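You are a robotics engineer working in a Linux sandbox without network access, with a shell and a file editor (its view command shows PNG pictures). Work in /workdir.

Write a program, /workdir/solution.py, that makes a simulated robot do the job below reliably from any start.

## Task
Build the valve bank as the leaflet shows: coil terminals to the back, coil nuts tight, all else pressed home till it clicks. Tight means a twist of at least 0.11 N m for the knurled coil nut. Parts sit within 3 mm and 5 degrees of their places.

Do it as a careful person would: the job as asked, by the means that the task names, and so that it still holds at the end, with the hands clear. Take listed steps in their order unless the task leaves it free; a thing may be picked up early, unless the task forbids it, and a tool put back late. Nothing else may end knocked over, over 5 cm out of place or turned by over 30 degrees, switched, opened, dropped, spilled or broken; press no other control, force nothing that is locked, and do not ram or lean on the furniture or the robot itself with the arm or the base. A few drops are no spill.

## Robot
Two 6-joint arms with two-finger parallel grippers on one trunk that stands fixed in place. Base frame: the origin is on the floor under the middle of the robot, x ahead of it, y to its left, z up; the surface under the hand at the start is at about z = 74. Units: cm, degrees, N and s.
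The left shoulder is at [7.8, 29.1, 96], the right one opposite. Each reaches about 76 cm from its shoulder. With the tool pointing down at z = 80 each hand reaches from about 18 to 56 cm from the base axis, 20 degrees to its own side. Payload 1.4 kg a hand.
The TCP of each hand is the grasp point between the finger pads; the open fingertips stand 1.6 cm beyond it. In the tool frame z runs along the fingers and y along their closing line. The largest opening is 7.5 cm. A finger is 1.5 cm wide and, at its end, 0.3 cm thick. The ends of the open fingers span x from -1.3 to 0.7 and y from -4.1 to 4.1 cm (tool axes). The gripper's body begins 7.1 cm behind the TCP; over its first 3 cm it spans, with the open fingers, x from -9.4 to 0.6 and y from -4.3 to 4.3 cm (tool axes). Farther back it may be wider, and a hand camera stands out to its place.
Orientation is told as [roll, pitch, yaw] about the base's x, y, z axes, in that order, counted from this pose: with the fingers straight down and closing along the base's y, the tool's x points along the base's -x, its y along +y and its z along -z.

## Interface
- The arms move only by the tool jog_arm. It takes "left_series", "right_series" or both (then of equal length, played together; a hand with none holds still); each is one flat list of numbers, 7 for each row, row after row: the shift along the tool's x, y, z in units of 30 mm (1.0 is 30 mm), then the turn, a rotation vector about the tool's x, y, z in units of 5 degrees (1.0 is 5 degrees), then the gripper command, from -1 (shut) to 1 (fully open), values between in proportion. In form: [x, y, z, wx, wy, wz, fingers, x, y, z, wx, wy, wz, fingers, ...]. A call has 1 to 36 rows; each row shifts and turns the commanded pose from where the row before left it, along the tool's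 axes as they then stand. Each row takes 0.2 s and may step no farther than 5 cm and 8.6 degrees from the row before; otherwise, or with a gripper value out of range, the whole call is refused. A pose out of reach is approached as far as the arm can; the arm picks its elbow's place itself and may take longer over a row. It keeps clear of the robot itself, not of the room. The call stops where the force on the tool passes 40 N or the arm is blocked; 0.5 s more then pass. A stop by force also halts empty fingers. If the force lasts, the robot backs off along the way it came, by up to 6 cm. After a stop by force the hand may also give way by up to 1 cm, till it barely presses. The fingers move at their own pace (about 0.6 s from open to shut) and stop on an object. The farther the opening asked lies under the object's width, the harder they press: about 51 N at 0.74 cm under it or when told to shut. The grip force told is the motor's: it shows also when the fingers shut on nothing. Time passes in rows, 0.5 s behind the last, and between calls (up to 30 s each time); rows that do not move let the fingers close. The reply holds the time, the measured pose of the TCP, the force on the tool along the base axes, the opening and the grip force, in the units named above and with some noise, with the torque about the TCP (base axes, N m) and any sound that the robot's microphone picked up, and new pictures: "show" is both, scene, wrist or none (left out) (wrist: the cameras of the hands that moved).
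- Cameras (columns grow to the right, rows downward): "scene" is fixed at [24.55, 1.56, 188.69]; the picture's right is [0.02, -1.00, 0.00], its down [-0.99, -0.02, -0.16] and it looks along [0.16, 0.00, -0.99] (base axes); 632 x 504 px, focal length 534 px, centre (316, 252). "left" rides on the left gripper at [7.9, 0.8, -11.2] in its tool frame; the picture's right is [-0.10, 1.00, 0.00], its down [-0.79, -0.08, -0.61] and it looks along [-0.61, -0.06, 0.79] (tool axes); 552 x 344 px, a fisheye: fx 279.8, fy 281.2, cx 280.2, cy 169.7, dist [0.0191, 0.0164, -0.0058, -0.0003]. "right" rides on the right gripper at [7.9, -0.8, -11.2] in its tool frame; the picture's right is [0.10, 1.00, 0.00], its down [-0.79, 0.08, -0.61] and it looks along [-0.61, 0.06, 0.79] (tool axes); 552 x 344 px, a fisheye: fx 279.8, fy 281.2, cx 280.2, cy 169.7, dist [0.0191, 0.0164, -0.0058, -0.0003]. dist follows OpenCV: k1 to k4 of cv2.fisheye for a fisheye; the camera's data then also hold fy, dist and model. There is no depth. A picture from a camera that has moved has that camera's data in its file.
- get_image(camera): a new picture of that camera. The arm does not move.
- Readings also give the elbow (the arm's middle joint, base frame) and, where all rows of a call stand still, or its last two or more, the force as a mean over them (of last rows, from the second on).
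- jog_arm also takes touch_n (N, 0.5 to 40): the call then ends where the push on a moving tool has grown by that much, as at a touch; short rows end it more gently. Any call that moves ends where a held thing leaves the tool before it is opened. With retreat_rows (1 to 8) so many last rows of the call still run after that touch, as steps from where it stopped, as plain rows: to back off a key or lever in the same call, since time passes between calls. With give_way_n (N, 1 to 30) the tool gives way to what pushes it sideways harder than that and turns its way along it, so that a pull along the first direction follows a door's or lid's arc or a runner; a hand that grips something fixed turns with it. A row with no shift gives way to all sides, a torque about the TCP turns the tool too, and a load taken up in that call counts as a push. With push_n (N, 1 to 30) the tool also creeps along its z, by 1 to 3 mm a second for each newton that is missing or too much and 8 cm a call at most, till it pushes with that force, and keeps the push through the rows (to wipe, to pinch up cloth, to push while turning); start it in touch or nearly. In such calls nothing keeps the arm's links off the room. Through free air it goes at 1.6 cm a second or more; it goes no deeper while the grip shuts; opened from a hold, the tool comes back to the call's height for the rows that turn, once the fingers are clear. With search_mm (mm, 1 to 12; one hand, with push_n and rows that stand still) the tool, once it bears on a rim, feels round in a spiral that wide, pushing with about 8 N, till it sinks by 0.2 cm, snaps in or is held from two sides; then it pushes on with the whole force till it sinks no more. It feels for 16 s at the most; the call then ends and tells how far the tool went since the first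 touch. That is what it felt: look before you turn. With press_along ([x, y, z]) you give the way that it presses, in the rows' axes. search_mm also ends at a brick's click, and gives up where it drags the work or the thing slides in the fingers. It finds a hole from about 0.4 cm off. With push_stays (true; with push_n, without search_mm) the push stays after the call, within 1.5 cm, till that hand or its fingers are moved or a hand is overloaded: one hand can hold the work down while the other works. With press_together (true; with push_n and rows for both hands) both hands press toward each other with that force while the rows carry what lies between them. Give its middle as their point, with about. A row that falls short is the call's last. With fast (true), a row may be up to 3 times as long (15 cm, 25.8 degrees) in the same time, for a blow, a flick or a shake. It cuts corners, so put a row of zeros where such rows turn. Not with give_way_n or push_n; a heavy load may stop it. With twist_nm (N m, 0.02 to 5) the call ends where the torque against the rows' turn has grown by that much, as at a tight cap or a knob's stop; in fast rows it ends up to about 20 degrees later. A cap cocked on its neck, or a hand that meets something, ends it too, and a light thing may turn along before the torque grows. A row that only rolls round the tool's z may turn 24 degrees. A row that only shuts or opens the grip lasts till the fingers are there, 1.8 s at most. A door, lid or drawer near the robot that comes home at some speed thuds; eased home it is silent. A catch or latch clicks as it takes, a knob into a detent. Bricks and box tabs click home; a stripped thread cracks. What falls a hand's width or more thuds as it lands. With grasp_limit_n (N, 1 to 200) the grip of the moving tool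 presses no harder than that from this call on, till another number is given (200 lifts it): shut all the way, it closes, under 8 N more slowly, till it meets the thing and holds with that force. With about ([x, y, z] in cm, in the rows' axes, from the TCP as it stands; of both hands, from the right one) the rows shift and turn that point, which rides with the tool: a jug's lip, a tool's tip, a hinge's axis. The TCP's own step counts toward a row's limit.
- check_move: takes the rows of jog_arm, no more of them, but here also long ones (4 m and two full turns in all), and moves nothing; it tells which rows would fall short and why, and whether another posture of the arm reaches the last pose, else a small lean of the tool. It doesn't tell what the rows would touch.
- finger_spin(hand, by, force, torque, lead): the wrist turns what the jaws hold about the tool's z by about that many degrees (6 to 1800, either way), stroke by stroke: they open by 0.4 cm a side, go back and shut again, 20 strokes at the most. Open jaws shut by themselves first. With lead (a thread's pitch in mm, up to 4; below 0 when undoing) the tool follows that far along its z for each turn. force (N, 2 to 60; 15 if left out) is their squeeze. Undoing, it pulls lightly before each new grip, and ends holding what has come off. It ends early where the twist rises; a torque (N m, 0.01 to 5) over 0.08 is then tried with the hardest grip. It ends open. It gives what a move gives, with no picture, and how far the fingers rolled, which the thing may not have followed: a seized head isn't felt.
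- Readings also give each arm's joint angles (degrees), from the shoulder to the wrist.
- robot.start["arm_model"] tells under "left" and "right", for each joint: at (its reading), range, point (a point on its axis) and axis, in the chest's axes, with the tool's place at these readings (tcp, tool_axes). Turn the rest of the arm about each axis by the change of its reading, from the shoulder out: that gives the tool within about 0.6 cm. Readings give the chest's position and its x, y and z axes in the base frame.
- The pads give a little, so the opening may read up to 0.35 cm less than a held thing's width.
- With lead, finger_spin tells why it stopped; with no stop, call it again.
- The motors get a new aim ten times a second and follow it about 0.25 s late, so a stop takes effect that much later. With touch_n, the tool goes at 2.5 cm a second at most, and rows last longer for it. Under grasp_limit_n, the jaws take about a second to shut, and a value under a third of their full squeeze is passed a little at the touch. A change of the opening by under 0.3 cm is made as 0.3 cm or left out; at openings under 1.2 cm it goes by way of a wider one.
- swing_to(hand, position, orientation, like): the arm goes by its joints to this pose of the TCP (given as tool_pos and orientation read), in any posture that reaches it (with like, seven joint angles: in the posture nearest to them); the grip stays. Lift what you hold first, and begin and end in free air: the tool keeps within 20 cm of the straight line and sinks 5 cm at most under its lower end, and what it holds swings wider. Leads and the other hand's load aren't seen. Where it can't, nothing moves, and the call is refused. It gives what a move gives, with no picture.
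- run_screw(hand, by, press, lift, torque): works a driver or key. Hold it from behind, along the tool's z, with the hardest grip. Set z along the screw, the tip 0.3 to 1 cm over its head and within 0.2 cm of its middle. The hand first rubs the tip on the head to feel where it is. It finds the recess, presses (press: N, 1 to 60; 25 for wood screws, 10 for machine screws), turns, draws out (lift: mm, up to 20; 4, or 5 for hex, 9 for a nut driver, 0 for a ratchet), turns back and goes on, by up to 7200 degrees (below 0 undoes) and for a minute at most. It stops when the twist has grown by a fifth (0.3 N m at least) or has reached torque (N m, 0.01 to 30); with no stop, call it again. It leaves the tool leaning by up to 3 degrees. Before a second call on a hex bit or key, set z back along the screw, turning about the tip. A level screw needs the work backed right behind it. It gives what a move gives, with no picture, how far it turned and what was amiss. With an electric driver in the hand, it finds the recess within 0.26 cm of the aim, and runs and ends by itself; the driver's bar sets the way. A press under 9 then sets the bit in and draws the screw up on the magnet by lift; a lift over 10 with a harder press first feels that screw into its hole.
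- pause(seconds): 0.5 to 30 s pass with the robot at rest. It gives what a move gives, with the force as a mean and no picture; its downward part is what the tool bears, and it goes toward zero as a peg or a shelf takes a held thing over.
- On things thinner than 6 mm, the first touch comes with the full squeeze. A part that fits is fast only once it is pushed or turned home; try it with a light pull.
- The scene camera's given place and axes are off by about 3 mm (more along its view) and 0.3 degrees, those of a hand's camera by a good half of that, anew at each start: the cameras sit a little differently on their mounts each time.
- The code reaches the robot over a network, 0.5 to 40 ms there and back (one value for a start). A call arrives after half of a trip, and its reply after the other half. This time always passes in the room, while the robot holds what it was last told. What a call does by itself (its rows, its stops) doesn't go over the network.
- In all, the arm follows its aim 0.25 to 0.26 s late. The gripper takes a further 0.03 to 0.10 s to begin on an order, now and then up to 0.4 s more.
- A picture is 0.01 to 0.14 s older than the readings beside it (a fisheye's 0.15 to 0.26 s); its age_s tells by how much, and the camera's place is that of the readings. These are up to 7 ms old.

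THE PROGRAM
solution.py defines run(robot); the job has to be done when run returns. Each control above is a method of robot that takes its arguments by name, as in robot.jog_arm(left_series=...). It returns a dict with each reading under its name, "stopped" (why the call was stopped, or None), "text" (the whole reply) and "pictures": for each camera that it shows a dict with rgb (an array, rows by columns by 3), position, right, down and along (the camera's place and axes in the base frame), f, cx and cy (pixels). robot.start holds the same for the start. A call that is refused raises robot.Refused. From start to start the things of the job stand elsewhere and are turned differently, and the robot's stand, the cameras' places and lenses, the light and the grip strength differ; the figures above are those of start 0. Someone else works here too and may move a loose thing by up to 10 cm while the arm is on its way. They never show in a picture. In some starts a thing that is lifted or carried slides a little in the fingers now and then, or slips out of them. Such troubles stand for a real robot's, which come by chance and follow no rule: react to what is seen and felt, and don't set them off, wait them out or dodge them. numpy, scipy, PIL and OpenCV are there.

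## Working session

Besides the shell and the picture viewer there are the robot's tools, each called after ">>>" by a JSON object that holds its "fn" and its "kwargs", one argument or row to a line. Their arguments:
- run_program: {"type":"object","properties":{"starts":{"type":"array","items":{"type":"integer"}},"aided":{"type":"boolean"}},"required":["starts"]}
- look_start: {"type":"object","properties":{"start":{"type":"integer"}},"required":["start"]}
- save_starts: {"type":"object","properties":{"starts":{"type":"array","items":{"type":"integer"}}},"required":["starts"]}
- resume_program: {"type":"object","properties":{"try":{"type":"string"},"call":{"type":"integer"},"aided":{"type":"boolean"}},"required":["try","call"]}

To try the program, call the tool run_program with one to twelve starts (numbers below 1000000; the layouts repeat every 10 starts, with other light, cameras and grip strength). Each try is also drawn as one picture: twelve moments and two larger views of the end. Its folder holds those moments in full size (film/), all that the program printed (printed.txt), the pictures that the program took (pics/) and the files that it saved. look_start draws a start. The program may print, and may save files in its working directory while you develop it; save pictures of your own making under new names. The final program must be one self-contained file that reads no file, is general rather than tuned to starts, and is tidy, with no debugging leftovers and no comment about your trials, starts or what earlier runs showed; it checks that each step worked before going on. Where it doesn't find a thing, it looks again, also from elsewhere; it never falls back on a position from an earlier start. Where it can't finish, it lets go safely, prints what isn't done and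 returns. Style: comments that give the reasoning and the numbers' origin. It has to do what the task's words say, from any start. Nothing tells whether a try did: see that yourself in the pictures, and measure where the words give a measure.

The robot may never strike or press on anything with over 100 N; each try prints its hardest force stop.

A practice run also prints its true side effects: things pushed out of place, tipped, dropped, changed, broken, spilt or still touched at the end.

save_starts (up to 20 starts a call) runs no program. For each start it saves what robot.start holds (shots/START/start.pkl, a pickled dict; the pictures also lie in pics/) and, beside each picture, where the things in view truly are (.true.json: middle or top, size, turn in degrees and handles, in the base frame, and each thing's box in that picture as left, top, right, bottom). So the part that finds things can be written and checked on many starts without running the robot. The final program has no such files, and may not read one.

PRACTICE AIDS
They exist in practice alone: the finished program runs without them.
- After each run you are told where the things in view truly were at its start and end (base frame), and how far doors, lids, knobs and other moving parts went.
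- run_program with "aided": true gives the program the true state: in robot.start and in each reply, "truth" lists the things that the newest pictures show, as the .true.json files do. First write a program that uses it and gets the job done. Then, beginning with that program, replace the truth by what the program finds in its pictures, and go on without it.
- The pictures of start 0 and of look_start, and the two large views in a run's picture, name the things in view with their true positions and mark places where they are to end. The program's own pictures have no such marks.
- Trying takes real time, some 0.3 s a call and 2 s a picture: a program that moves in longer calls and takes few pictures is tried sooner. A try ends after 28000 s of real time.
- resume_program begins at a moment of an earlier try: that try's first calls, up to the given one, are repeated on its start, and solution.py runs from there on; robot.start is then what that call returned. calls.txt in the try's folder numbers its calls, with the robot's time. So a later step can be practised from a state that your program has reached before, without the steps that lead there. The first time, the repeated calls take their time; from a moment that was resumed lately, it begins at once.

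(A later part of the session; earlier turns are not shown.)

```bash
cd /workdir; cat src/i_job.py
```

```text
# ---------------------------------------------------------------- the job

class Step:
    """One part of the leaflet: its place on the manifold, how deep it goes in (cm), and the steps that it sits on."""

    def __init__(self, name, kind, place, depth, *hosts):
        self.name, self.kind, self.place, self.depth, self.hosts = name, kind, place, depth, hosts
        self.thing, self.offered, self.done, self.tries = None, False, False, 0
        self.fast = kind is COIL_KIND           # whether it has clicked or come tight; a coil only slides on
        self.empty = 0                          # how often the fingers met nothing where the camera saw the part
        # A nut is let go on the tip of its tube, after a first twist of 4 times 15 degrees at least.
        self.run, self.lift = (4, 0.0) if kind is NUT_KIND else (0, depth)
        self.seat = self.start = self.support = None

    def locate(self, manifold):
        self.seat = manifold @ self.place
        self.start = shift(0, 0, self.depth - self.lift) @ self.seat
        self.support = self.seat[2, 3] + self.depth * (self.kind in PLUGS)


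def leaflet_steps():
    """The parts in the leaflet's order."""
    *valves, plate = [Step(kind.name, kind, shift(0.08, y, DECK), PIN) for kind, y in zip(VALVES + [PLATE], STATIONS)]
    coils = [Step("coil on the " + v.name, COIL_KIND, v.place @ shift(TUBE, 0, BODY), TIP - BODY, v) for v in valves]
    nuts = [Step("nut on the " + v.name, NUT_KIND, c.place @ shift(0, 0, COIL), TIP - BODY - COIL, v, c)
            for v, c in zip(valves, coils)]

    def plug(name, kind, port, *hosts):
        stem = kind.solid.pegs[0, 4]
        return Step(name, kind, port @ shift(0, 0, -stem), stem, *hosts)

    stoppers = [plug("stopper in the " + v.name, STOPPER, v.place @ shift(FRONT_PORT, 0, BODY), v) for v in valves[2:]]
    # In each pair of end ports the back one comes first, since the hand comes in from the front.
    names, kinds = ("back silencer", "front silencer", "gauge", "nipple"), (SILENCER, SILENCER, GAUGE, NIPPLE)
    ends = [plug(name, kind, shift(*port, DECK)) for name, kind, port in zip(names, kinds, END_PORTS)]
    return valves + [plate] + coils + nuts + stoppers + ends


class Job:
    """Works through the leaflet. One hand works at a time, while the other waits at the side."""

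    def __init__(self, robot):
        self.robot, self.steps, self.bench = robot, leaflet_steps(), None
        self.hands = [Hand(robot, side) for side in ("left", "right")]
        self.cleared = []           # spots from which a part was to be moved early
        self.unsure = False         # whether a mishap calls for a new look at everything
        for hand in self.hands:
            hand.reset_aim()

    def use(self, hand):
        self.hands[hand is self.hands[0]].park()
        if not hand.calibrated:
            hand.calibrate()
        return hand

    def handiest(self, price_for):
        """The hand with the lowest price, or the one that is already out if it is nearly as good."""
        prices = [price_for(hand)[0] + 3 * (abs(hand.q[0]) > PARK[0] - 6) for hand in self.hands]
        if min(prices) == np.inf:
            raise Snag("neither hand can get there")
        return self.use(self.hands[np.argmin(prices)])

    # -- finding

    def survey(self):
        for hand in self.hands:
            hand.park()
        data = self.robot.get_image(camera="scene")
        REC.append(dict(tag='survey',t=self.hands[0].reply['time'],side='scene',pic=small(data['pictures']['scene']),truth=data.get('truth'))); log('    look',len(REC)-1,'survey') #DEBUG
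        picture, arms = Picture(data["pictures"]["scene"]), [limb for hand in self.hands for limb in hand.silhouette()]
        if self.bench is None:
            self.bench = Bench(picture, arms)
            for hand in self.hands:
                hand.bench = self.bench
                hand.expect(picture, self.bench.manifold.middle)
            for step in self.steps:
                step.locate(self.bench.manifold.pose)
        self.bench.survey(picture, arms, [step.kind for step in self.steps if not step.thing])

    def hunt(self, kind):
        """Seeks a part that the scene camera does not show clearly with the hand cameras.

        First come the likely spots on the open bench, then all of the bench, then the spots on and by other things.
        """
        bench, (x, y, _) = self.bench, self.bench.manifold.middle
        likely, doubtful = [[(spot, 7, 0) for spot in spots] for spots in bench.suspects(kind)]
        # The strip right behind the bank shows only from the side.
        behind = [(np.array([x + 8, y + 9 * side, TABLE]), 10, -75 * side) for side in (1, -1)]
        grid = [(np.array([ahead, across, TABLE]), 12, 0) for ahead in (48, 62, 35) for across in (8, -8, 28, -28, 46, -46)]
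        for spot, reach, yaw in likely + behind + grid + doubtful:
            hand = self.use(min(self.hands, key=lambda h: norm(h.base - spot)))
            TAG[0]='hunt '+kind.name #DEBUG
            with contextlib.suppress(Snag):
                finder = Finder(hand.view(spot, 11 if reach < 10 else 15, yaw, 10), hand.others(), bench.covers)
                paints = {kind.paint, "steel" if kind is NUT_KIND else kind.paint}
                seeds = [spot] * (reach < 10) + [seed for paint in sorted(paints) for seed in finder.seeds(kind, paint, spot, reach)[:2]]
                for _, _, place in sorted((bench.search(finder, kind, seed, 2.5) for seed in seeds), key=lambda f: -f[0])[:2]:
                    place, sureness = finder.identify(Thing(kind, place), 1.0, underside(kind, place))
                    thing = Thing(kind, place)
                    log('   seen',kind.name,place is not None and thing.middle,sureness) #DEBUG
                    if sureness and sureness > 0.8 * bench.proof_needed(thing, place) and bench.is_new(thing, 2) and self.confirm(thing):
                        say('== hunted',kind.name,thing.middle,kind.rest_of(thing.pose),sureness) #DEBUG
                        return bench.loose.append(thing)
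        bench.mirages = [thing for thing in bench.mirages if thing.kind is not kind]
        raise Snag("it is nowhere to be seen")

    def make_sure(self, kind, count):
        """Has a close look at the parts of a kind that showed faintly, and hunts for more till there are so many."""
        for thing in self.bench.at_hand(kind):
            if thing.faint:
                self.confirm(thing)
        while len(self.bench.at_hand(kind)) < count:
            self.hunt(kind)

    def take_stock(self, kind):
        """Makes sure of all parts of a kind before any is moved, since one that is overlooked would get in the way."""
        bench, wanted = self.bench, [kind for step in self.steps if step.kind is kind]
        # The bigger parts are settled by now, so the picture is read for this kind once more.
        bench.loose = [thing for thing in bench.loose if thing.kind is not kind]
        bench.seek(wanted)
        self.make_sure(kind, len(wanted))

    # -- fetching

    def confirm(self, thing):
        """Looks at a part from where the camera sees it best; if it is not there, it was moved or was a glint or a shadow."""
        hand = self.use(min(self.hands, key=lambda h: norm(h.base - thing.middle)))
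        TAG[0]='confirm '+thing.kind.name #DEBUG
        seen = False
        for yaw in (0, 40, -40):
            with contextlib.suppress(Snag):
                seen |= hand.sight(hand.view(thing.middle, 10, yaw, 15), thing, strict=True)
            if seen and not thing.vague:
                break
        thing.vague = thing.faint = False
        if not seen:
            self.bench.mirages.append(thing)
            self.bench.loose = [other for other in self.bench.loose if other is not thing]
        say('   confirm',thing.kind.name,thing.middle,seen) #DEBUG
        return seen

    def approach(self, plan, aside, limit):
        """Brings a hand over the part and has a close look, till the best grip is the one that the hand is set for."""
        thing, hand = plan.thing, None

        def favour(picks):
            price = self.bench.shunned(picks.tool)
            if hand is None:
                return price
            change = 1.5 * (picks.arm != self.hands.index(hand)) + np.minimum(norm(turn_of(inverse(hand.tool) @ picks.tool)) / 20, 2)
            # Each look shifts the prices a little, so changing the grip yet again gets dearer.
            return price + change * max(5 * (looks - 1), 1)

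        for looks in range(6):
            choice = plan.choose(favour, aside, limit)
            if choice is None:
                return None
            picks, best, _ = choice
            tool = picks.tool[best]
            say('   pick',thing.kind.name,'LR'[picks.arm[best]],thing.middle,'lean',np.degrees(np.arcsin(-tool[2,0])),'yaw',np.degrees(np.arctan2(-tool[0,1],tool[1,1])),'w',plan.grips.widths[picks.grip[best]],'$',picks.price[best],plan.total,choice[2],picks.skewed[best],quiet=True) #DEBUG
            if hand is self.hands[picks.arm[best]] and norm(turn_of(inverse(hand.tool) @ tool)) < 20:
                return choice
            hand = self.use(self.hands[picks.arm[best]])
            self.bench.failed.append(tool)
            hand.hover(tool, 4.5, 7.5)
            TAG[0]='pick '+thing.kind.name #DEBUG
            seen = hand.sight(hand.look(), thing)
            if seen:
                self.bench.failed.pop()
            if thing.vague or not seen:
                hand = None
                if not self.confirm(thing):
                    raise Snag("the part is not where it was")
        raise Snag("the looks at the part do not agree")

    def fetch(self, thing, step, aside=False, limit=13):
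        """Picks a part up, setting it down and gripping it anew until a hand holds it as its seat needs.

        With aside it is only taken to a free spot. Gives the hand, or None if all grips cost more than the limit.
        """
        plan = Plan(self.bench, self.hands, thing, step)
        for _ in range(6):
            choice = self.approach(plan, aside, limit)
            if choice is None:
                return None
            picks, best, home = choice
            hand, grip = self.hands[picks.arm[best]], picks.grip[best]
            self.bench.failed.append(picks.tool[best])
            point, width = carry(picks.places[picks.place[best]], plan.grips.points[grip]), plan.grips.widths[grip]
            # If the grip fails, the part will need a close look again.
            thing.faint = True
            holds = hand.grasp(thing, picks.tool[best], point, width, picks.widest(hand, best, width))
            thing.faint = False
            self.bench.failed.pop()
            if not holds:
                continue
            if home:
                return hand
            TAG[0]='put' #DEBUG
            stop = plan.stops.best(picks.arm[best], grip, plan.onward)
            hand.set_down(plan.stops.places[plan.stops.place[stop]], plan.stops.tool[stop], plan.stops.gap[stop])
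            if aside:
                return hand
        raise Snag("no grip suits the seat")

    def step_for(self, kind):
        return next(step for step in self.steps if step.kind is kind and not step.thing)

    def awkward(self, thing):
        """Whether a part has fallen on the bank, or lies behind it where it will be hard to get at once that has grown."""
        x, y, z = carry(inverse(self.bench.manifold.pose), thing.middle)
        if sum(norm(thing.middle - spot) < 1.5 for spot in self.cleared) > 2 or not -5 < x < 25:
            return False
        if x < 5:
            return z > DECK
        last = max(k for k, step in enumerate(self.steps) if step.kind is thing.kind)
        others, bank = self.bench.things(thing), [Thing(step.kind, step.seat) for step in self.steps[:last] if not step.thing]
        later = pick_price(self.hands, others + bank, thing)
        log('   later',thing.kind.name,thing.middle,later) #DEBUG
        return later > 7 and later >= pick_price(self.hands, others, thing) + 1.5

    def bring_forward(self):
        """Moves such parts to a free spot first."""
        while len(self.cleared) < 30 and (thing := next(filter(self.awkward, self.bench.loose), None)):
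            say('== early',thing.kind.name,thing.middle) #DEBUG
            if thing.faint:
                self.confirm(thing)
                continue
            self.cleared.append(thing.middle)
            if not self.fetch(thing, self.step_for(thing.kind), aside=True):
                self.make_way(thing)

    def best_drag(self, thing, others):
        """The cheapest way to drag a part to where a hand can take it: the price of both, the hand, its pose, the way and the force."""
        points, best = carry(thing.pose, thing.kind.solid.points), (40.0, None, None, None, None)
        level, heights, ways = points[:, 2].min(), height_map(others), []
        for length, ahead in itertools.product((6, 10, 16), spin(EZ, ROUND)[:, :3, 0]):
            # The fingers start 1 cm off and the soft arm trails its command, so the part gets some 2 cm less far.
            way, end = length * ahead, (length - 2) * ahead
            swath = heights[cells(points + np.linspace(0.05, 1.0, 16)[:, None, None] * way)] > level + 0.1
            # A part on the bank may brush what stands there, but it has to end on the bare bench, far from the edge.
            if (swath.mean() <= 0.1 * (level > TABLE + 1) and heights[cells(points + end)].max() < TABLE + 0.1
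                    and self.bench.covers(thing.middle + way + 12 * ahead)):
                there = Thing(thing.kind, shift(end + (TABLE - level) * EZ) @ thing.pose)
                # Where it still cannot be taken, getting it nearer to a shoulder is progress too.
                nearer = max(min(norm((there.middle - hand.base)[:2]) for hand in self.hands) - 40, 16)
                ways.append((min(pick_price(self.hands, others, there), nearer) + 0.3 * length, way))
        space = Space(others, level)
        for (price, way), hand in itertools.product(sorted(ways, key=lambda w: w[0]), self.hands):
            if price + 1 < best[0] and norm((thing.middle - hand.base)[:2]) < 76:
                more, tool, force = hand.drag_pose(space, thing, way)
                best = (price + more, hand, tool, way, force) if price + more < best[0] else best
        return best

    def make_way(self, thing):
        """For a part that is hard to take: moves a neighbour that is in the way, drags it clear, or else makes do."""
        if not self.confirm(thing):
            raise Snag("the part is not where it was")
        price, hand, tool, way, force = self.best_drag(thing, self.bench.things(thing))
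        bold = pick_price(self.hands, self.bench.things(thing), thing, True)
        say('== hard',thing.kind.name,thing.middle,price,bold,way) #DEBUG
        for other in sorted(self.bench.loose, key=lambda t: norm(t.middle - thing.middle))[1:4]:
            without = self.bench.things(thing, other)
            eased = min(pick_price(self.hands, without, thing, True), self.best_drag(thing, without)[0])
            if eased + 4 <= min(price, bold) and norm(other.middle - thing.middle) < 15:
                say('== blocker',other.kind.name,other.middle,eased) #DEBUG
                if self.fetch(other, self.step_for(other.kind), aside=True):
                    return
        if hand and price < bold + 8:
            TAG[0]='drag'; say('== drag',thing.kind.name,thing.middle,way,'lean',np.degrees(np.arccos(-tool[2,2])),tool[:3,:3].ravel()) #DEBUG
            self.use(hand).drag(thing, tool, way, force)
            thing.pose, thing.faint = resting(thing.kind, shift(way - 2 * unit(way)) @ thing.pose, TABLE), True
            count = len(self.bench.at_hand(thing.kind))
            self.survey()
            self.make_sure(thing.kind, count)
        elif not self.fetch(thing, self.step_for(thing.kind), aside=True, limit=99):
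            raise Snag("no hand can take it")

    # -- building

    def place(self, step):
        """Fetches a step's part and puts it on its seat; gives the hand and whether it clicked."""
        # One that was lost on its way in may have dropped onto its seat, or have stuck in it.
        if step.offered and self.check(step) is not None:
            step.thing = Thing(step.kind, step.seat)
            self.bench.loose = [thing for thing in self.bench.loose if norm(thing.middle - step.thing.middle) > 2]
            self.bench.built.append(step.thing)
            say('== adopted',step.name) #DEBUG
            return None, False
        for _ in range(5):
            if not self.bench.at_hand(step.kind):
                self.survey()
            self.make_sure(step.kind, 1)
            self.bring_forward()
            things = sorted(self.bench.at_hand(step.kind), key=lambda t: norm(t.middle - step.seat[:3, 3])
                            + 30 * sum(norm(t.middle - tool[:3, 3]) < 3 for tool in self.bench.failed))
            for thing in things:
                hand = self.fetch(thing, step)
                if hand:
                    TAG[0]='insert '+step.name #DEBUG
                    step.offered = True
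                    return hand, hand.insert(step)
            if things:
                self.make_way(things[0])
        raise Snag("no hand can take it")

    def check(self, step, hand=None):
        """Measures how far a part is off its seat, from where a hand is or else from other sides; None if it is gone."""
        TAG[0]='check '+step.name #DEBUG
        off = hand.see_fitted(hand.look(), step) if hand else None
        for yaw in (0, 35, -35):
            if off is None:
                hand = self.use(self.hands[int(step.seat[1, 3] < 0)])
                off = hand.see_fitted(hand.view(step.seat[:3, 3], 8, yaw, 25), step)
        say('    off',step.name,off,[x[1:] for x in truths(hand.reply,carry(step.seat,step.kind.solid.middle),1.5) if step.kind.name.split()[0] in x[0]]) #DEBUG
        return off

    def secure(self, step, hand=None, clicked=False):
        """Sees to it that a part that is on its seat is home, or tight."""
        for pushes in range(9):
            off = self.check(step, hand)
            # One that still stands far proud after three pushes has missed its hole, and counts as loose again.
            if not clicked and (off is None or pushes > 2 and off[2] > 0.6 and not step.fast):
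                self.bench.built.remove(step.thing)
                step.thing, step.offered, step.fast = None, off is None, step.kind is COIL_KIND
                for other in self.steps:
                    other.done &= step not in other.hosts
                raise Snag("the part is not on its seat")
            high = 0 if off is None else off[2]
            step.fast |= clicked
            if step.kind in (COIL_KIND, NUT_KIND):
                if step.fast and high < 0.3:
                    return
            # A part looks flush 1 mm before its click, so it is pushed on from other sides till that is heard.
            # One that has clicked earlier may well be home still; then two pushes change nothing.
            elif clicked or high < 0.6 and pushes >= (2 if step.fast else 8):
                return
            if step.kind is NUT_KIND:
                hand, clicked = self.handiest(lambda h: h.stroke_pose(step)), True
                TAG[0]='screw' #DEBUG
                hand.tighten(step, high)
            else:
                hand = self.handiest(lambda h: h.tap_pose(step))
                TAG[0]='tap' #DEBUG
                clicked = hand.tap(step)
        raise Snag("the part does not go home")

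    def inspect(self):
        """A valve that has clicked can still be left leaning by 4 degrees; one that leans by 2 is pressed down again."""
        for valve in self.steps:
            if valve.kind in VALVES and valve.done:
                hand = self.use(self.hands[int(valve.seat[1, 3] < 0)])
                TAG[0]='inspect' #DEBUG
                things = [step.thing for step in self.steps if step.thing and valve in (step, *step.hosts)]
                valve.done = hand.see_tilt(hand.view(valve.seat[:3, 3], 11, 0, 25), valve, things) < 2

    def recover(self):
        """Empties the hands and has a new look at the bench."""
        for hand in self.hands:
            try:
                hand.check_load()
                if hand.thing:
                    hand.put_away()
            except Snag:
                if hand.thing:
                    hand.let_go(0.7)
        self.survey()

    def attempt(self, name, tries, action):
        """Tries an action, with a fresh look after each mishap; tells whether it worked."""
        for _ in range(tries):
            try:
                if self.unsure:
                    self.recover()
                self.unsure = True
                action()
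                self.unsure = False
                return True
            except (Snag, self.robot.Refused, ValueError, IndexError) as snag:
                print(f"{name}: {snag}")
                log('SNAG',name,repr(snag),[f.name for f in __import__('traceback').extract_tb(snag.__traceback__)][-4:]) #DEBUG
        return False

    def next_step(self):
        """The first step that is left. One that has failed 8 times waits till the end, and gets 4 more tries then."""
        for hand in self.hands:
            # A pop tells that something near the hand has been levered out, so all that is pressed home again.
            for spot, step in itertools.product(hand.pops, self.steps):
                step.done &= step.kind in (COIL_KIND, NUT_KIND) or norm((step.seat[:3, 3] - spot)[:2]) > 6
            hand.pops = []
        left = [step for step in self.steps if not step.done and step.tries < 12 and all(host.done for host in step.hosts)]
        return min(left, key=lambda step: step.tries // 8, default=None)

    def work(self):
        while step := self.next_step():
            if SKIP(step): step.tries=99; continue #DEBUG
            if not step.tries: say('=====',step.name,self.hands[0].reply['time'],self.hands[1].reply['time'],round(time.time()-T0)); dump() #DEBUG
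            step.tries += 1
            step.done = self.attempt(step.name, 1, lambda: self.secure(step, *([] if step.thing else self.place(step))))

    def build(self):
        if not self.attempt("survey", 3, self.survey):
            return
        # Plans count on each arm's true reach, so both are calibrated first.
        for hand in self.hands[::-1]:
            self.attempt("calibration", 2, lambda: self.use(hand))
        for kind in PARTS:
            self.attempt(kind.name, 1, lambda: self.take_stock(kind))
        say('===== stock',[(t.kind.name,t.middle[:2].round(1).tolist(),t.kind.rest_of(t.pose)) for t in self.bench.loose],self.bench.manifold.middle,[h.errors[15:18] for h in self.hands]); pickle.dump([(t.kind.name,t.pose) for t in self.bench.things()],open('map.pkl','wb')) #DEBUG
        for _ in range(3):
            self.work()
            self.attempt("last look", 2, self.inspect)
            if not self.next_step():
                break


def run(robot):
    job = Job(robot)
    try:
        job.build()
    finally:
        dump() #DEBUG
        for hand in job.hands:
            job.attempt("clearing the hands", 2, hand.park)
    missing = [step.name + " (no click heard)" * step.done for step in job.steps if not (step.done and step.fast)]
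    print("Not done: " + ", ".join(missing) if missing else "The valve bank is built.")
```

```bash
cd /workdir; sed -n 252,390p src/h_hand.py
```

```text
        return self.held is either[0]

    # -- picking up and setting down

    def grasp(self, thing, tool, point, width, gap_):
        """From above the part: goes down round a point of it, looks once more, shuts, and measures the hold.

        Tells whether it holds the part as planned.
        """
        level, offset = underside(thing.kind, thing.pose), inverse(thing.pose) @ tool
        pinch, before = carry(inverse(tool), point), thing.middle
        self.open(width + 2 * gap_)
        self.follow(self.line(self.raised(tool, 3.0)), 2.0)
        if not self.see_loose(self.look(), thing, 0):
            raise Snag("the part is not where it was")
        goal = shift(thing.middle - before) @ tool
        self.poise(self.raised(goal, 3.0), pinch, 0, 0.6, 0.3 * gap_ + 0.05, 3)
        self.rise(goal[2, 3] + 0.5 - self.tool[2, 3])
        # Where the fingertips come close to the bench, they go on till they touch it, which tells the height best.
        air = finger_points(goal, np.array([width]), gap_, False)[..., 2].min() - level
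        touched = air < 0.3
        self.poise(goal, pinch, *((0.5, 0.45) if touched else (0, 0.2)), 0.14, 3)
        if touched:
            self.lower(self.tool[2, 3] - goal[2, 3] + air + 0.8, pinch)
            self.relax()
        low = finger_points(self.tool, np.array([self.width]), 0.0, False)[..., 2].min()
        log('      touch',touched,air,low-level) #DEBUG
        miss = gap(goal, self.tool)
        if miss[2] > 0.6 or norm(miss[:2]) > 0.7:
            log('    landed',miss) #DEBUG
            raise Snag("a finger has landed on something")
        self.shut()
        log('    grasp',thing.kind.name,'width',self.width,width,self.reply[self.side+'_finger_force'],gap(self.tool,goal)) #DEBUG
        # The pads give 0.15 cm at most; the next size of any part is a fifth more or less.
        if not width - 0.3 < self.width < 1.15 * width:
            self.open(max(self.width, width) + 2 * gap_)
            raise Snag("the fingers missed the part")
        held = inverse(shift(0, 0, level - low if touched and low - level < 0.5 else 0) @ self.tool) @ thing.pose
        # Shutting squares the part to the pads and centres it between them.
        centre, closing = carry(held @ inverse(thing.pose), point + thing.middle - before), (held @ offset)[:3, 1]
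        self.thing, self.pinch, self.clarity = thing, centre * [1, 0, 1], 0.5
        self.held = pose(turn(np.degrees(np.cross(closing, EY))), self.pinch) @ shift(-centre) @ held
        picture = self.look()
        # The known height tells the distance along a steep line of sight; a level one tells the height better itself.
        height = (0.04 if touched else 0.15) + 0.3 * (1 + unit(point - picture.pose[:3, 3])[2]) ** 2
        self.see_held(picture, spread(0.3, 0.3, height, 1.5, 1.5, 5), (0.0, 0.35, -0.35), not thing.kind.round)
        if thing.kind is NUT_KIND and not self.see_collar(picture):
            thing.pose = resting(NUT_KIND, self.tool @ self.held, level)
            self.let_go(gap_)
        return self.thing is not None

    def let_go(self, gap_):
        self.relax()
        self.open(self.width + 0.1 + 2 * gap_)
        self.thing = None

    def set_down(self, place, tool, gap_):
        """Puts the part on a place, with the hand about at this tool pose."""
        thing = self.thing
        if thing.kind.round:
            roll = inverse(place) @ tool @ self.held
            place = place @ spin(EZ, np.degrees(np.arctan2(roll[1, 0] - roll[0, 1], roll[0, 0] + roll[1, 1])))
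        self.travel(self.raised(place @ inverse(self.held), 2.5))
        self.see_held(self.look(), spread(0.08, 0.08, 0.3, 3, 3, 3))
        goal = place @ inverse(self.held)
        if headroom(height_map(self.bench.things(thing)), carry(goal, HAND_BODY)) < 0.1:
            raise Snag("the part has swung in the fingers")
        self.poise(goal, self.pinch, 0.8, 0.6, 0.4, 4)
        self.lower(self.tool[2, 3] - goal[2, 3] + 1.0, self.pinch)
        self.check_load()
        thing.pose = resting(thing.kind, self.tool @ self.held, TABLE)
        self.let_go(gap_)

    def put_away(self):
        """Sets the part down at a free spot, however it lies in the fingers."""
        kind, others = self.thing.kind, self.bench.things(self.thing)
        rests = np.vstack([alike(kind, rest) for rest in kind.rests])
        spots = shift(self.bench.free_spots(self.thing, 6))
        places = spots[:, None, None] @ spin(EZ, ROUND)[:, None] @ rests
        tools = places @ inverse(self.held)
        # Fingertips that stand out below the part leave it a little way to fall.
        fall = np.maximum(TABLE + 0.1 + np.abs(tools[..., 2, 1]) * (self.width / 2 + 1) - lowest_tip(tools), 0)
        tools[..., 2, 3] += fall
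        prices = self.prices(Space(others, TABLE), tools, self.width, 0.7) + 10 * fall + 20 * np.abs(tools[..., 2, 1])
        prices += 8 * (np.arange(len(rests)) >= len(rests) * kind.usual / len(kind.rests))
        best = np.unravel_index(prices.argmin(), prices.shape)
        self.set_down(shift(0, 0, fall[best]) @ places[best], tools[best], 0.7)

    def drag_pose(self, space, thing, way):
        """The price and pose for moving a part along a way with the shut fingers, and how hard they are to bear down."""
        kind, heights, ahead, level = thing.kind, height_map([thing]), unit(way), underside(thing.kind, thing.pose)
        centre, height = np.r_[CORNER + CELL * np.array(ndimage.center_of_mass(heights - TABLE)), level], heights.max() - level
        # The fingers come down behind the part, with their flat edge or either back toward it. Best they lean along
        # the way, as a rake does; leaning across it they get less far, since the wrist gives.
        leans, rolls = np.r_[-57.5:45:5, 45:58:2.5], DOWN @ spin(EZ, np.array([180.0, 90, 270]))
        beside = np.vstack([spin(EX, leans)[:, None] @ rolls, spin(EY, leans[leans > 0])[:, None] @ rolls]).reshape(-1, 4, 4)
        # The tips go down to the bench or, which needs less reach, only 0.45 cm below the part's far edge.
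        beside, tips = np.tile(beside, (2, 1, 1)), np.repeat([0.1, height - 0.45], len(beside))
        dearer = 5 * np.abs(beside[:, 1, 2]) + 3 * (tips > 0.1)
        beside = spin(EZ, np.degrees(np.arctan2(ahead[1], ahead[0]))) @ beside
        beside[:, 2, 3] = level + tips - finger_points(beside, np.zeros(len(beside)), 0.0)[..., 2].min(axis=1)
        # Their middle line passes behind the part's middle, at half its height or 0.8 cm.
        along = (level + np.maximum(min(height / 2, 0.8), tips) - beside[:, 2, 3]) / beside[:, 2, 2]
        beside[:, :2, 3] = centre[:2] - along[:, None] * beside[:, :2, 2]
        backs = shift(-np.outer(np.arange(1, 9, 0.2), ahead))[:, None] @ beside
        wider = widened(heights, 0.4)
        touch = [headroom(wider, finger_points(tools, np.zeros(len(tools)), 0.0)) < 0 for tools in backs]
        beside = backs[np.argmin(touch, axis=0), np.arange(len(beside))]
        # A drag by the top needs the least reach, but the tips often slip off, and a small part mostly tips over.
        atop = np.vstack([tip_poses(centre - min(0.35 * kind.solid.radius, 0.6) * ahead, roll) for roll in (0, 60, -60, 90, -90)])
        atop = atop.reshape(-1, 4, 4)
        atop[:, 2, 3] -= headroom(widened(heights, 0.2), finger_points(atop, np.zeros(len(atop)), 0.0))
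        tools = np.vstack([beside, atop])
        prices = self.prices(space, np.array([raked(tools, way, share) for share in np.linspace(0, 1, 5)]), 0.0, 0.0).max(axis=0)
        prices += self.bench.shunned(tools) + np.r_[dearer, np.full(len(atop), 12 if kind is PLATE else 16 if kind.bold else 26)]
        return prices.min(), tools[prices.argmin()], 1.5 if prices.argmin() < len(beside) else 6.0

    def drag(self, thing, goal, way, force):
        """Slides a part along a way with the shut fingertips, which bear down with so many N."""
        before = thing.middle
        self.hover(goal, 3.0, 1.5)
        self.see_loose(self.look(), thing, 0)
        goal = shift(thing.middle - before) @ goal
        self.shut()
        self.poise(goal, FINGERTIP, 1.0, 0.5, 0.15, 10)
        self.lower(self.tool[2, 3] - goal[2, 3] + 0.9, FINGERTIP)
        log('    drag',way,force,gap(goal,self.tool),self.reply[self.side+'_ft_force']) #DEBUG
        self.bench.failed.append(goal)
        self.follow(self.line(raked(self.true_pose(self.q), way)), 0.6, push=force, rest=2)
        log('    dragged',gap(goal,self.tool),self.reply[self.side+'_ft_force'],self.halted) #DEBUG
        self.relax()
        self.rise(3.0)

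    # -- fitting

    def way_in(self, space, step):
        """The pose, and the gap to open by, at which the part as it is really held is best put on its seat."""
        seats, best = alike(step.kind, step.start), (np.inf, None, None)
        tools = seats @ inverse(self.held)
```

```bash
cd /workdir; cat src/a_head.py src/b_shape.py
```

```text
"""Builds the valve bank of the leaflet with two soft arms and their hand cameras."""
import contextlib
import functools
import itertools

import cv2
import numpy as np
from scipy import fft, ndimage
from scipy.spatial.transform import Rotation

TABLE = 74.0                      # cm, the bench top (task sheet)
EX, EY, EZ = np.eye(3)


# ---------------------------------------------------------------- poses
# A pose is a 4 x 4 matrix in cm; angles are in degrees. Most helpers take stacks of them.

def turn(vector):
    vector = np.asarray(vector, float)
    flat = Rotation.from_rotvec(np.radians(vector.reshape(-1, 3))).as_matrix()
    return flat.reshape(vector.shape[:-1] + (3, 3))


def turn_of(matrix):
    return np.degrees(Rotation.from_matrix(matrix[..., :3, :3]).as_rotvec())


def pose(rotation=np.eye(3), place=(0, 0, 0)):
    rotation, place = np.asarray(rotation, float), np.asarray(place, float)
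    out = np.zeros(np.broadcast_shapes(rotation.shape[:-2], place.shape[:-1]) + (4, 4))
    out[..., :3, :3], out[..., :3, 3], out[..., 3, 3] = rotation, place, 1
    return out


def shift(*xyz):
    return pose(place=xyz[0] if len(xyz) == 1 else xyz)


def spin(axis, angle):
    return pose(turn(np.multiply.outer(angle, axis)))


def inverse(m):
    back = np.swapaxes(m[..., :3, :3], -1, -2)
    return pose(back, -(back @ m[..., :3, 3:])[..., 0])


def carry(m, points):
    """Points of a pose's own frame, in the outer frame."""
    points = np.asarray(points, float)
    return points @ np.swapaxes(m[..., :3, :3], -1, -2) + (m[..., None, :3, 3] if m.ndim > 2 else m[:3, 3])


def gap(a, b):
    """Shift and turn, in the outer axes, that lead from pose a to pose b."""
    return np.r_[b[:3, 3] - a[:3, 3], turn_of(b[:3, :3] @ a[:3, :3].T)]


def moved(m, step):
    """The pose after such a shift and turn."""
    return pose(turn(step[3:]) @ m[:3, :3], m[:3, 3] + step[:3])


def unit(v):
    return v / np.maximum(np.linalg.norm(v, axis=-1, keepdims=True), 1e-9)


def norm(v):
    return np.linalg.norm(v, axis=-1)


def batches(count, size):
    """Slices that cut a long computation into pieces, which keeps its memory small."""
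    return [slice(first, first + size) for first in range(0, count, size)]


class Snag(Exception):
    """A step did not work out; the caller looks again and tries anew."""



# ---------------------------------------------------------------- shapes
# Typical RGB of each material beside the bench's, and how much its log brightness varies with light and gloss.
PAINTS = {"bench": (149, 165, 177, 0.2), "black": (52, 53, 54, 0.42), "hole": (28, 28, 28, 0.65),
          "grey": (92, 93, 94, 0.3), "white": (220, 219, 215, 0.25), "cream": (188, 185, 176, 0.33),
          "steel": (150, 151, 152, 0.48), "brass": (132, 111, 58, 0.42), "blue": (60, 95, 162, 0.28),
          "green": (68, 148, 93, 0.28), "yellow": (228, 186, 66, 0.24), "orange": (220, 122, 76, 0.26),
          "red": (160, 55, 52, 0.28), "dull": (104, 116, 122, 0.2), "paper": (172, 171, 168, 0.15)}
PAINT = {name: k for k, name in enumerate(PAINTS)}
COLOUR = np.log(np.array([p[:3] for p in PAINTS.values()], np.float32) + 25)
SIDES = [(0, 1, 2), (4, 6, 5), (0, 4, 1), (2, 3, 6), (0, 2, 4), (1, 5, 3)]
RIMS = np.array([(a, a | bit) for a in range(8) for bit in (1, 2, 4) if not a & bit])


def wedge(paint, *levels):
    """A six-sided block between two rectangles, each given as (x range, y range, z)."""
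    return paint, np.array([(x, y, z) for xs, ys, z in levels for y in sorted(ys) for x in sorted(xs)], float)


def box(paint, xs, ys, zs):
    return wedge(paint, (xs, ys, zs[0]), (xs, ys, zs[1]))


def peg(paint, radius, zs, x=0.0, y=0.0):
    return paint, np.array([x, y, radius, *zs], float)


def both(half):
    return -half, half


class Solid:
    """A rigid shape of blocks and upright cylinders."""

    def __init__(self, *pieces):
        blocks, pegs = [[p for p in pieces if p[1].ndim == n] for n in (2, 1)]
        self.paints = np.array([PAINT[p[0]] for p in blocks + pegs])
        self.corners = np.array([p[1] for p in blocks]).reshape(-1, 8, 3)
        self.pegs = np.array([p[1] for p in pegs]).reshape(-1, 5)
        a, b, c = np.moveaxis(self.corners[:, SIDES], 2, 0)
        self.normals = unit(np.cross(c - a, b - a)).reshape(-1, 3)
        self.offsets = (self.normals * a.reshape(-1, 3)).sum(axis=1)
        self.points = np.vstack([self.outline(np.array([99.0, 0, 0]), 0.25)[0], self.corners.reshape(-1, 3)])
        self.middle = (self.points.min(axis=0) + self.points.max(axis=0)) / 2
        self.radius = norm(self.points - self.middle).max() + 0.05

    def cast(self, eyes, rays):
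        """Distance to each ray's first hit (inf for none), the paint there and a number for the face."""
        if len(rays) > 2000:
            eyes = np.broadcast_to(eyes, rays.shape)
            return tuple(map(np.concatenate, zip(*[self.cast(eyes[some], rays[some]) for some in batches(len(rays), 2000)])))
        eyes, rays = np.atleast_2d(eyes), np.where(np.abs(rays) < 1e-7, 1e-7, rays)
        rate = (rays @ self.normals.T).reshape(len(rays), -1, 6) + 1e-12
        reach = (self.offsets - eyes @ self.normals.T).reshape(len(eyes), -1, 6) / rate
        entry = np.where(rate < 0, reach, -np.inf)
        near, face, far = entry.max(axis=2), entry.argmax(axis=2), np.where(rate > 0, reach, np.inf).min(axis=2)
        off, flat = eyes[:, None, :2] - self.pegs[:, :2], (rays[:, :2] ** 2).sum(axis=1)[:, None]
        along = off[..., 0] * rays[:, :1] + off[..., 1] * rays[:, 1:2]
        square = along ** 2 - flat * ((off ** 2).sum(axis=2) - self.pegs[:, 2] ** 2)
        root = np.sqrt(np.maximum(square, 0))
        low, high = [(self.pegs[:, k] - eyes[:, 2:]) / rays[:, 2:] for k in (3, 4)]
        mantle, lid = np.where(square > 0, (-along - root) / flat, np.inf), np.minimum(low, high)
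        near, face = np.hstack([near, np.maximum(mantle, lid)]), np.hstack([face, mantle > lid])
        far = np.hstack([far, np.minimum((root - along) / flat, np.maximum(low, high))])
        near[(near > far) | (near < 0)] = np.inf
        piece, ray = near.argmin(axis=1), np.arange(len(rays))
        return near[ray, piece], self.paints[piece], face[ray, piece]

    def outline(self, eye, step):
        """Points and directions along all edges, and along the cylinders' contours as seen from the eye."""
        ends, points, ways = [self.corners[:, RIMS].reshape(-1, 2, 3)], [], []
        for x, y, radius, low, high in self.pegs:
            angle = np.linspace(0, 2 * np.pi, max(8, int(2 * np.pi * radius / step)), endpoint=False) + 0.1
            ring = np.column_stack([np.cos(angle), np.sin(angle), 0 * angle])
            for z in (low, high) if high - low > 0.05 else (high,):
                points.append(ring * radius + [x, y, z])
                ways.append(np.cross(EZ, ring))
            spread = np.arccos(radius / max(np.hypot(eye[0] - x, eye[1] - y), radius))
            angles = np.arctan2(eye[1] - y, eye[0] - x) + np.array([spread, -spread])
            ends.append([[(x + radius * np.cos(a), y + radius * np.sin(a), z) for z in (low, high)] for a in angles])
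        ends = np.vstack(ends)
        span = ends[:, 1] - ends[:, 0]
        counts = np.where(norm(span) < 0.12, 0, np.maximum(norm(span) // step, 1)).astype(int)
        line = np.repeat(np.arange(len(ends)), counts)
        share = (np.arange(len(line)) - (np.cumsum(counts) - counts)[line] + 0.5) / counts[line]
        return np.vstack(points + [ends[line, 0] + span[line] * share[:, None]]), np.vstack(ways + [unit(span[line])])


def trace(things, eye, rays):
    """As Solid.cast, for a list of (solid, pose) and rays from one eye; the bench lies behind it all."""
    best, paints, faces = np.full(len(rays), np.inf), np.zeros(len(rays), int), np.full(len(rays), -1)
    for solid, place in things:
        to = carry(place, solid.middle) - eye
        close = np.flatnonzero(to @ to - (rays @ to) ** 2 < solid.radius ** 2)
        if len(close):
            far, paint, face = solid.cast(carry(inverse(place), eye), rays[close] @ place[:3, :3])
            wins = far < best[close]
            best[close[wins]], paints[close[wins]], faces[close[wins]] = far[wins], paint[wins], face[wins]
    return best, paints, faces


# All sizes were measured by fitting these shapes to close-up pictures. Each frame is that of the finished
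# bank: x to the back, y to the left, z up from the thing's underside.
DECK, PIN = 3.6, 0.8                                         # the manifold's top and its pins
END_PORTS = [(2.41, -14.78), (-2.35, -14.78), (2.04, 14.98), (-2.72, 14.98)]      # right and left, back and front
BODY, TUBE, TIP, FRONT_PORT = 2.8, 2.4, 6.0, -2.7            # a valve's top, its tube's place and tip, its port
COIL, NUT = 2.6, 1.2                                         # heights
COLOURS = ["blue", "green", "yellow", "orange", "black"]     # the stations from the left, as the leaflet shows
STATIONS = [9.6, 4.8, 0.0, -4.8, -9.6]


def manifold_shape():
    pieces = [box("white", both(4.54), both(12.32), (0.6, DECK)), box("black", both(5.01), both(19.93), (0.1, 0.6))]
    for side in (1, -1):
        pieces.append(box("grey", both(4.73), (side * 12.32, side * 17.54), (0.6, DECK + 0.02)))
        pieces += [peg("steel", 0.5, (0.6, 0.75), x, side * 18.8) for x in both(3.8)]
    for port in END_PORTS:
        pieces += [peg("brass", 0.82, (DECK, DECK + 0.03), *port), peg("hole", 0.5, (DECK, DECK + 0.035), *port)]
    for paint, y in zip(COLOURS, STATIONS):
        pieces += [peg("black", 0.34, (DECK, DECK + 0.01), x - 0.05, y) for x in (-1, 0, 1)]
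        pieces += [peg("steel", 0.4, (DECK, DECK + PIN), -2.34, y), peg("steel", 0.25, (DECK, DECK + 0.66), 2.05, y),
                   box(paint, (-4.55, -3.95), (y - 1.4, y + 1.4), (DECK - 2.21, DECK + 0.01))]
    return Solid(*pieces)


def valve_shape(paint):
    ports = [peg(ring, radius, (BODY, BODY + rise), x) for x in (FRONT_PORT, -0.8)
             for ring, radius, rise in (("white", 0.67, 0.01), ("hole", 0.39, 0.02))]
    return Solid(box("black", both(3.8), both(1.1), (0, 0.9)), box(paint, both(3.8), both(1.1), (0.9, BODY)),
                 box(paint, (0.47, 1.0), both(1.08), (BODY, 3.1)), peg("steel", 0.39, (BODY, 5.3), TUBE),
                 peg("steel", 0.36, (5.3, TIP), TUBE), *ports)


def turned_shape(*steps):
    """A stack of cylinders, each given as paint, radius and the height of its top."""
    return Solid(*[peg(paint, radius, (low, high)) for (paint, radius, high), low in zip(steps, [0] + [s[2] for s in steps])])


def coil_shape(flanks):
    """A coil, with the paint that the flanks of its terminal block show in."""
    core = [box("white", (1.3, 2.07), both(0.75), (0.795, 2.545))] * (flanks != "white")
    return Solid(box("black", both(1.3), both(1.07), (0.03, 2.55)), peg("hole", 0.47, (2.55, 2.56)),
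                 peg("hole", 0.47, (0.02, 0.03)), box(flanks, (1.3, 2.08), both(0.76), (0.8, 2.54)), *core,
                 *[box("brass", (2.08, 2.68), (y - 0.05, y + 0.05), (1.35, 1.87)) for y in both(0.4)])


def nut_shape(face, rim, bore):
    """A nut with its collar down, in the paints that its faces, its knurled rim and its bore show in."""
    core = [peg(face, 0.97, (0.26, NUT + 0.005))] * (face != rim)
    return Solid(peg(face, 0.69, (0, 0.27)), peg(rim, 1.0, (0.27, NUT)), peg(bore, 0.41, (-0.01, NUT + 0.01)), *core)


def finger_shape(width):
    """The two wedge fingers at an opening, in the tool's frame."""
    # Place along z, the far edge's x, and the thickness; the camera's side is flat, at x = 0.63.
    levels = [(-6.3, -6.0, 2.4), (-5.11, -4.87, 2.3), (-1.1, -2.52, 0.67), (1.46, -0.63, 0.245)]
    return Solid(*[wedge("black", *[((x, 0.63), (side * width / 2, side * (width / 2 + thick)), z) for z, x, thick in pair])
                   for side in (1, -1) for pair in zip(levels, levels[1:])])


RAIL = Solid(box("black", (-9.4, 1.2), both(5.0), (-12.0, -6.3)))
LIMB = Solid(peg("black", 8.0, both(7.0)))              # a string of these covers an arm in the scene camera's picture


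class Kind:
    """A kind of thing: its shape, its most telling paint, and its poses at rest with its middle over the origin.

    downs are the ways, in its own frame, that may point down; the first few (usual) are the common ones.
    """

    def __init__(self, name, paint, solid, downs=(-EZ,), usual=1, round_=False):
        self.name, self.paint, self.solid, self.usual, self.round = name, paint, solid, usual, round_
        self.bold = solid.radius > 3.5          # big and plain, so that its outline and colour show clearly
        self.downs, self.rests = unit(np.array(downs, float)), []
        for down in self.downs:
            axis = np.cross(EZ, down) if abs(down[2]) < 0.999 else EX
            rest = spin(unit(axis), np.degrees(np.arccos(-down[2])))
            middle, low = carry(rest, solid.middle), carry(rest, solid.points)[:, 2].min()
            self.rests.append(shift(-middle[0], -middle[1], -low) @ rest)

    def rest_of(self, place):
        return int(np.argmax(-self.downs @ place[2, :3]))

    def yaw_of(self, place):
        """Degrees by which a pose is turned about the vertical from its pose at rest."""
        twist = place[:3, :3] @ self.rests[self.rest_of(place)][:3, :3].T
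        return np.degrees(np.arctan2(twist[1, 0] - twist[0, 1], twist[0, 0] + twist[1, 1]))

    def look(self, place, eye):
        """The shape as it shows from an eye, with the light coming from above.

        The flanks of a coil's white block are in shade. On its edge a nut's faces mirror the bench and its rim
        the lamps; within 25 degrees of face on, its bore is lit too.
        """
        upright = abs(place[2, 2]) > 0.5
        if self is NUT_KIND and not upright:
            return NUT_ON_EDGE[int(abs(place[:2, 2] @ unit((eye - place[:3, 3])[:2])) > 0.9)]
        return COIL_UPRIGHT if self is COIL_KIND and upright else self.solid


PLATFORM = Kind("platform", "black", Solid(box("black", (-9.0, 16.3), both(44.0), (TABLE, 85.5))))     # the robot's own
MANIFOLD = Kind("manifold", "white", manifold_shape())
RACK = Kind("rack", "white", Solid(box("white", both(4.35), both(7.5), (0, 2.0)),
                                   *[peg("grey", 0.4, (2.0, 2.01), x, y) for x in both(2.68) for y in (-5.25, 0, 5.25)]))
LEAFLET = Kind("leaflet", "paper", Solid(wedge("paper", ((0, 0.4), both(20.8), 0), ((15.0, 15.4), both(20.8), 26.2)),
                                         box("paper", (0, 18.5), both(20.8), (0, 0.2))))
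VALVES = [Kind(c + " valve", c, valve_shape(c), [-EZ, EY, -EY, EX, -EX, (-3.2, 0, 5.85)], 3) for c in COLOURS[:4]]
PLATE = Kind("plate", "black", Solid(box("black", both(3.8), both(1.1), (0, 1.78)),
                                     box("white", (-3.45, -2.62), both(0.81), (1.78, 1.79))), [-EZ, EY, -EY, EZ, EX, -EX])
COIL_KIND = Kind("coil", "black", coil_shape("white"), [-EZ, EY, -EY, EZ, -EX])
COIL_UPRIGHT = coil_shape("grey")
NUT_KIND = Kind("nut", "hole", nut_shape("steel", "steel", "hole"), [-EZ, EX, EZ], round_=True)
NUT_ON_EDGE = [nut_shape("dull", "white", bore) for bore in ("hole", "steel")]
STOPPER = Kind("stopper", "red", turned_shape(("steel", 0.25, 1.02), ("red", 0.635, 2.8)), [EX, EZ], round_=True)
# These turn a nut or a stopper over on the spot, so that its collar or stem is on the other side.
OVER = {NUT_KIND: shift(0, 0, NUT) @ spin(EX, 180), STOPPER: shift(0, 0, 1.02 + 2.8) @ spin(EX, 180)}
SILENCER = Kind("silencer", "cream", turned_shape(("steel", 0.39, 1.4), ("blue", 0.88, 1.9), ("cream", 0.88, 4.96)),
                [EX, EZ], round_=True)
NIPPLE = Kind("nipple", "brass", turned_shape(("steel", 0.39, 1.4), ("brass", 0.87, 3.2), ("brass", 0.52, 3.85),
                                              ("brass", 0.36, 4.28), ("brass", 0.48, 5.02)), [EX], round_=True)
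GAUGE = Kind("gauge", "white", turned_shape(("steel", 0.39, 1.25), ("brass", 0.65, 2.25), ("black", 1.95, 4.17), ("white", 1.78, 4.18)),
             [-EZ, (2.25, 0, -1.56), EX, EZ], 2, round_=True)
PLUGS = [STOPPER, SILENCER, NIPPLE, GAUGE]
# Big parts are sought first and nuts last, since a bit of a part that is not known yet may pass for a smaller one.
PARTS = VALVES + [GAUGE, PLATE, COIL_KIND, SILENCER, NIPPLE, STOPPER, NUT_KIND]
```

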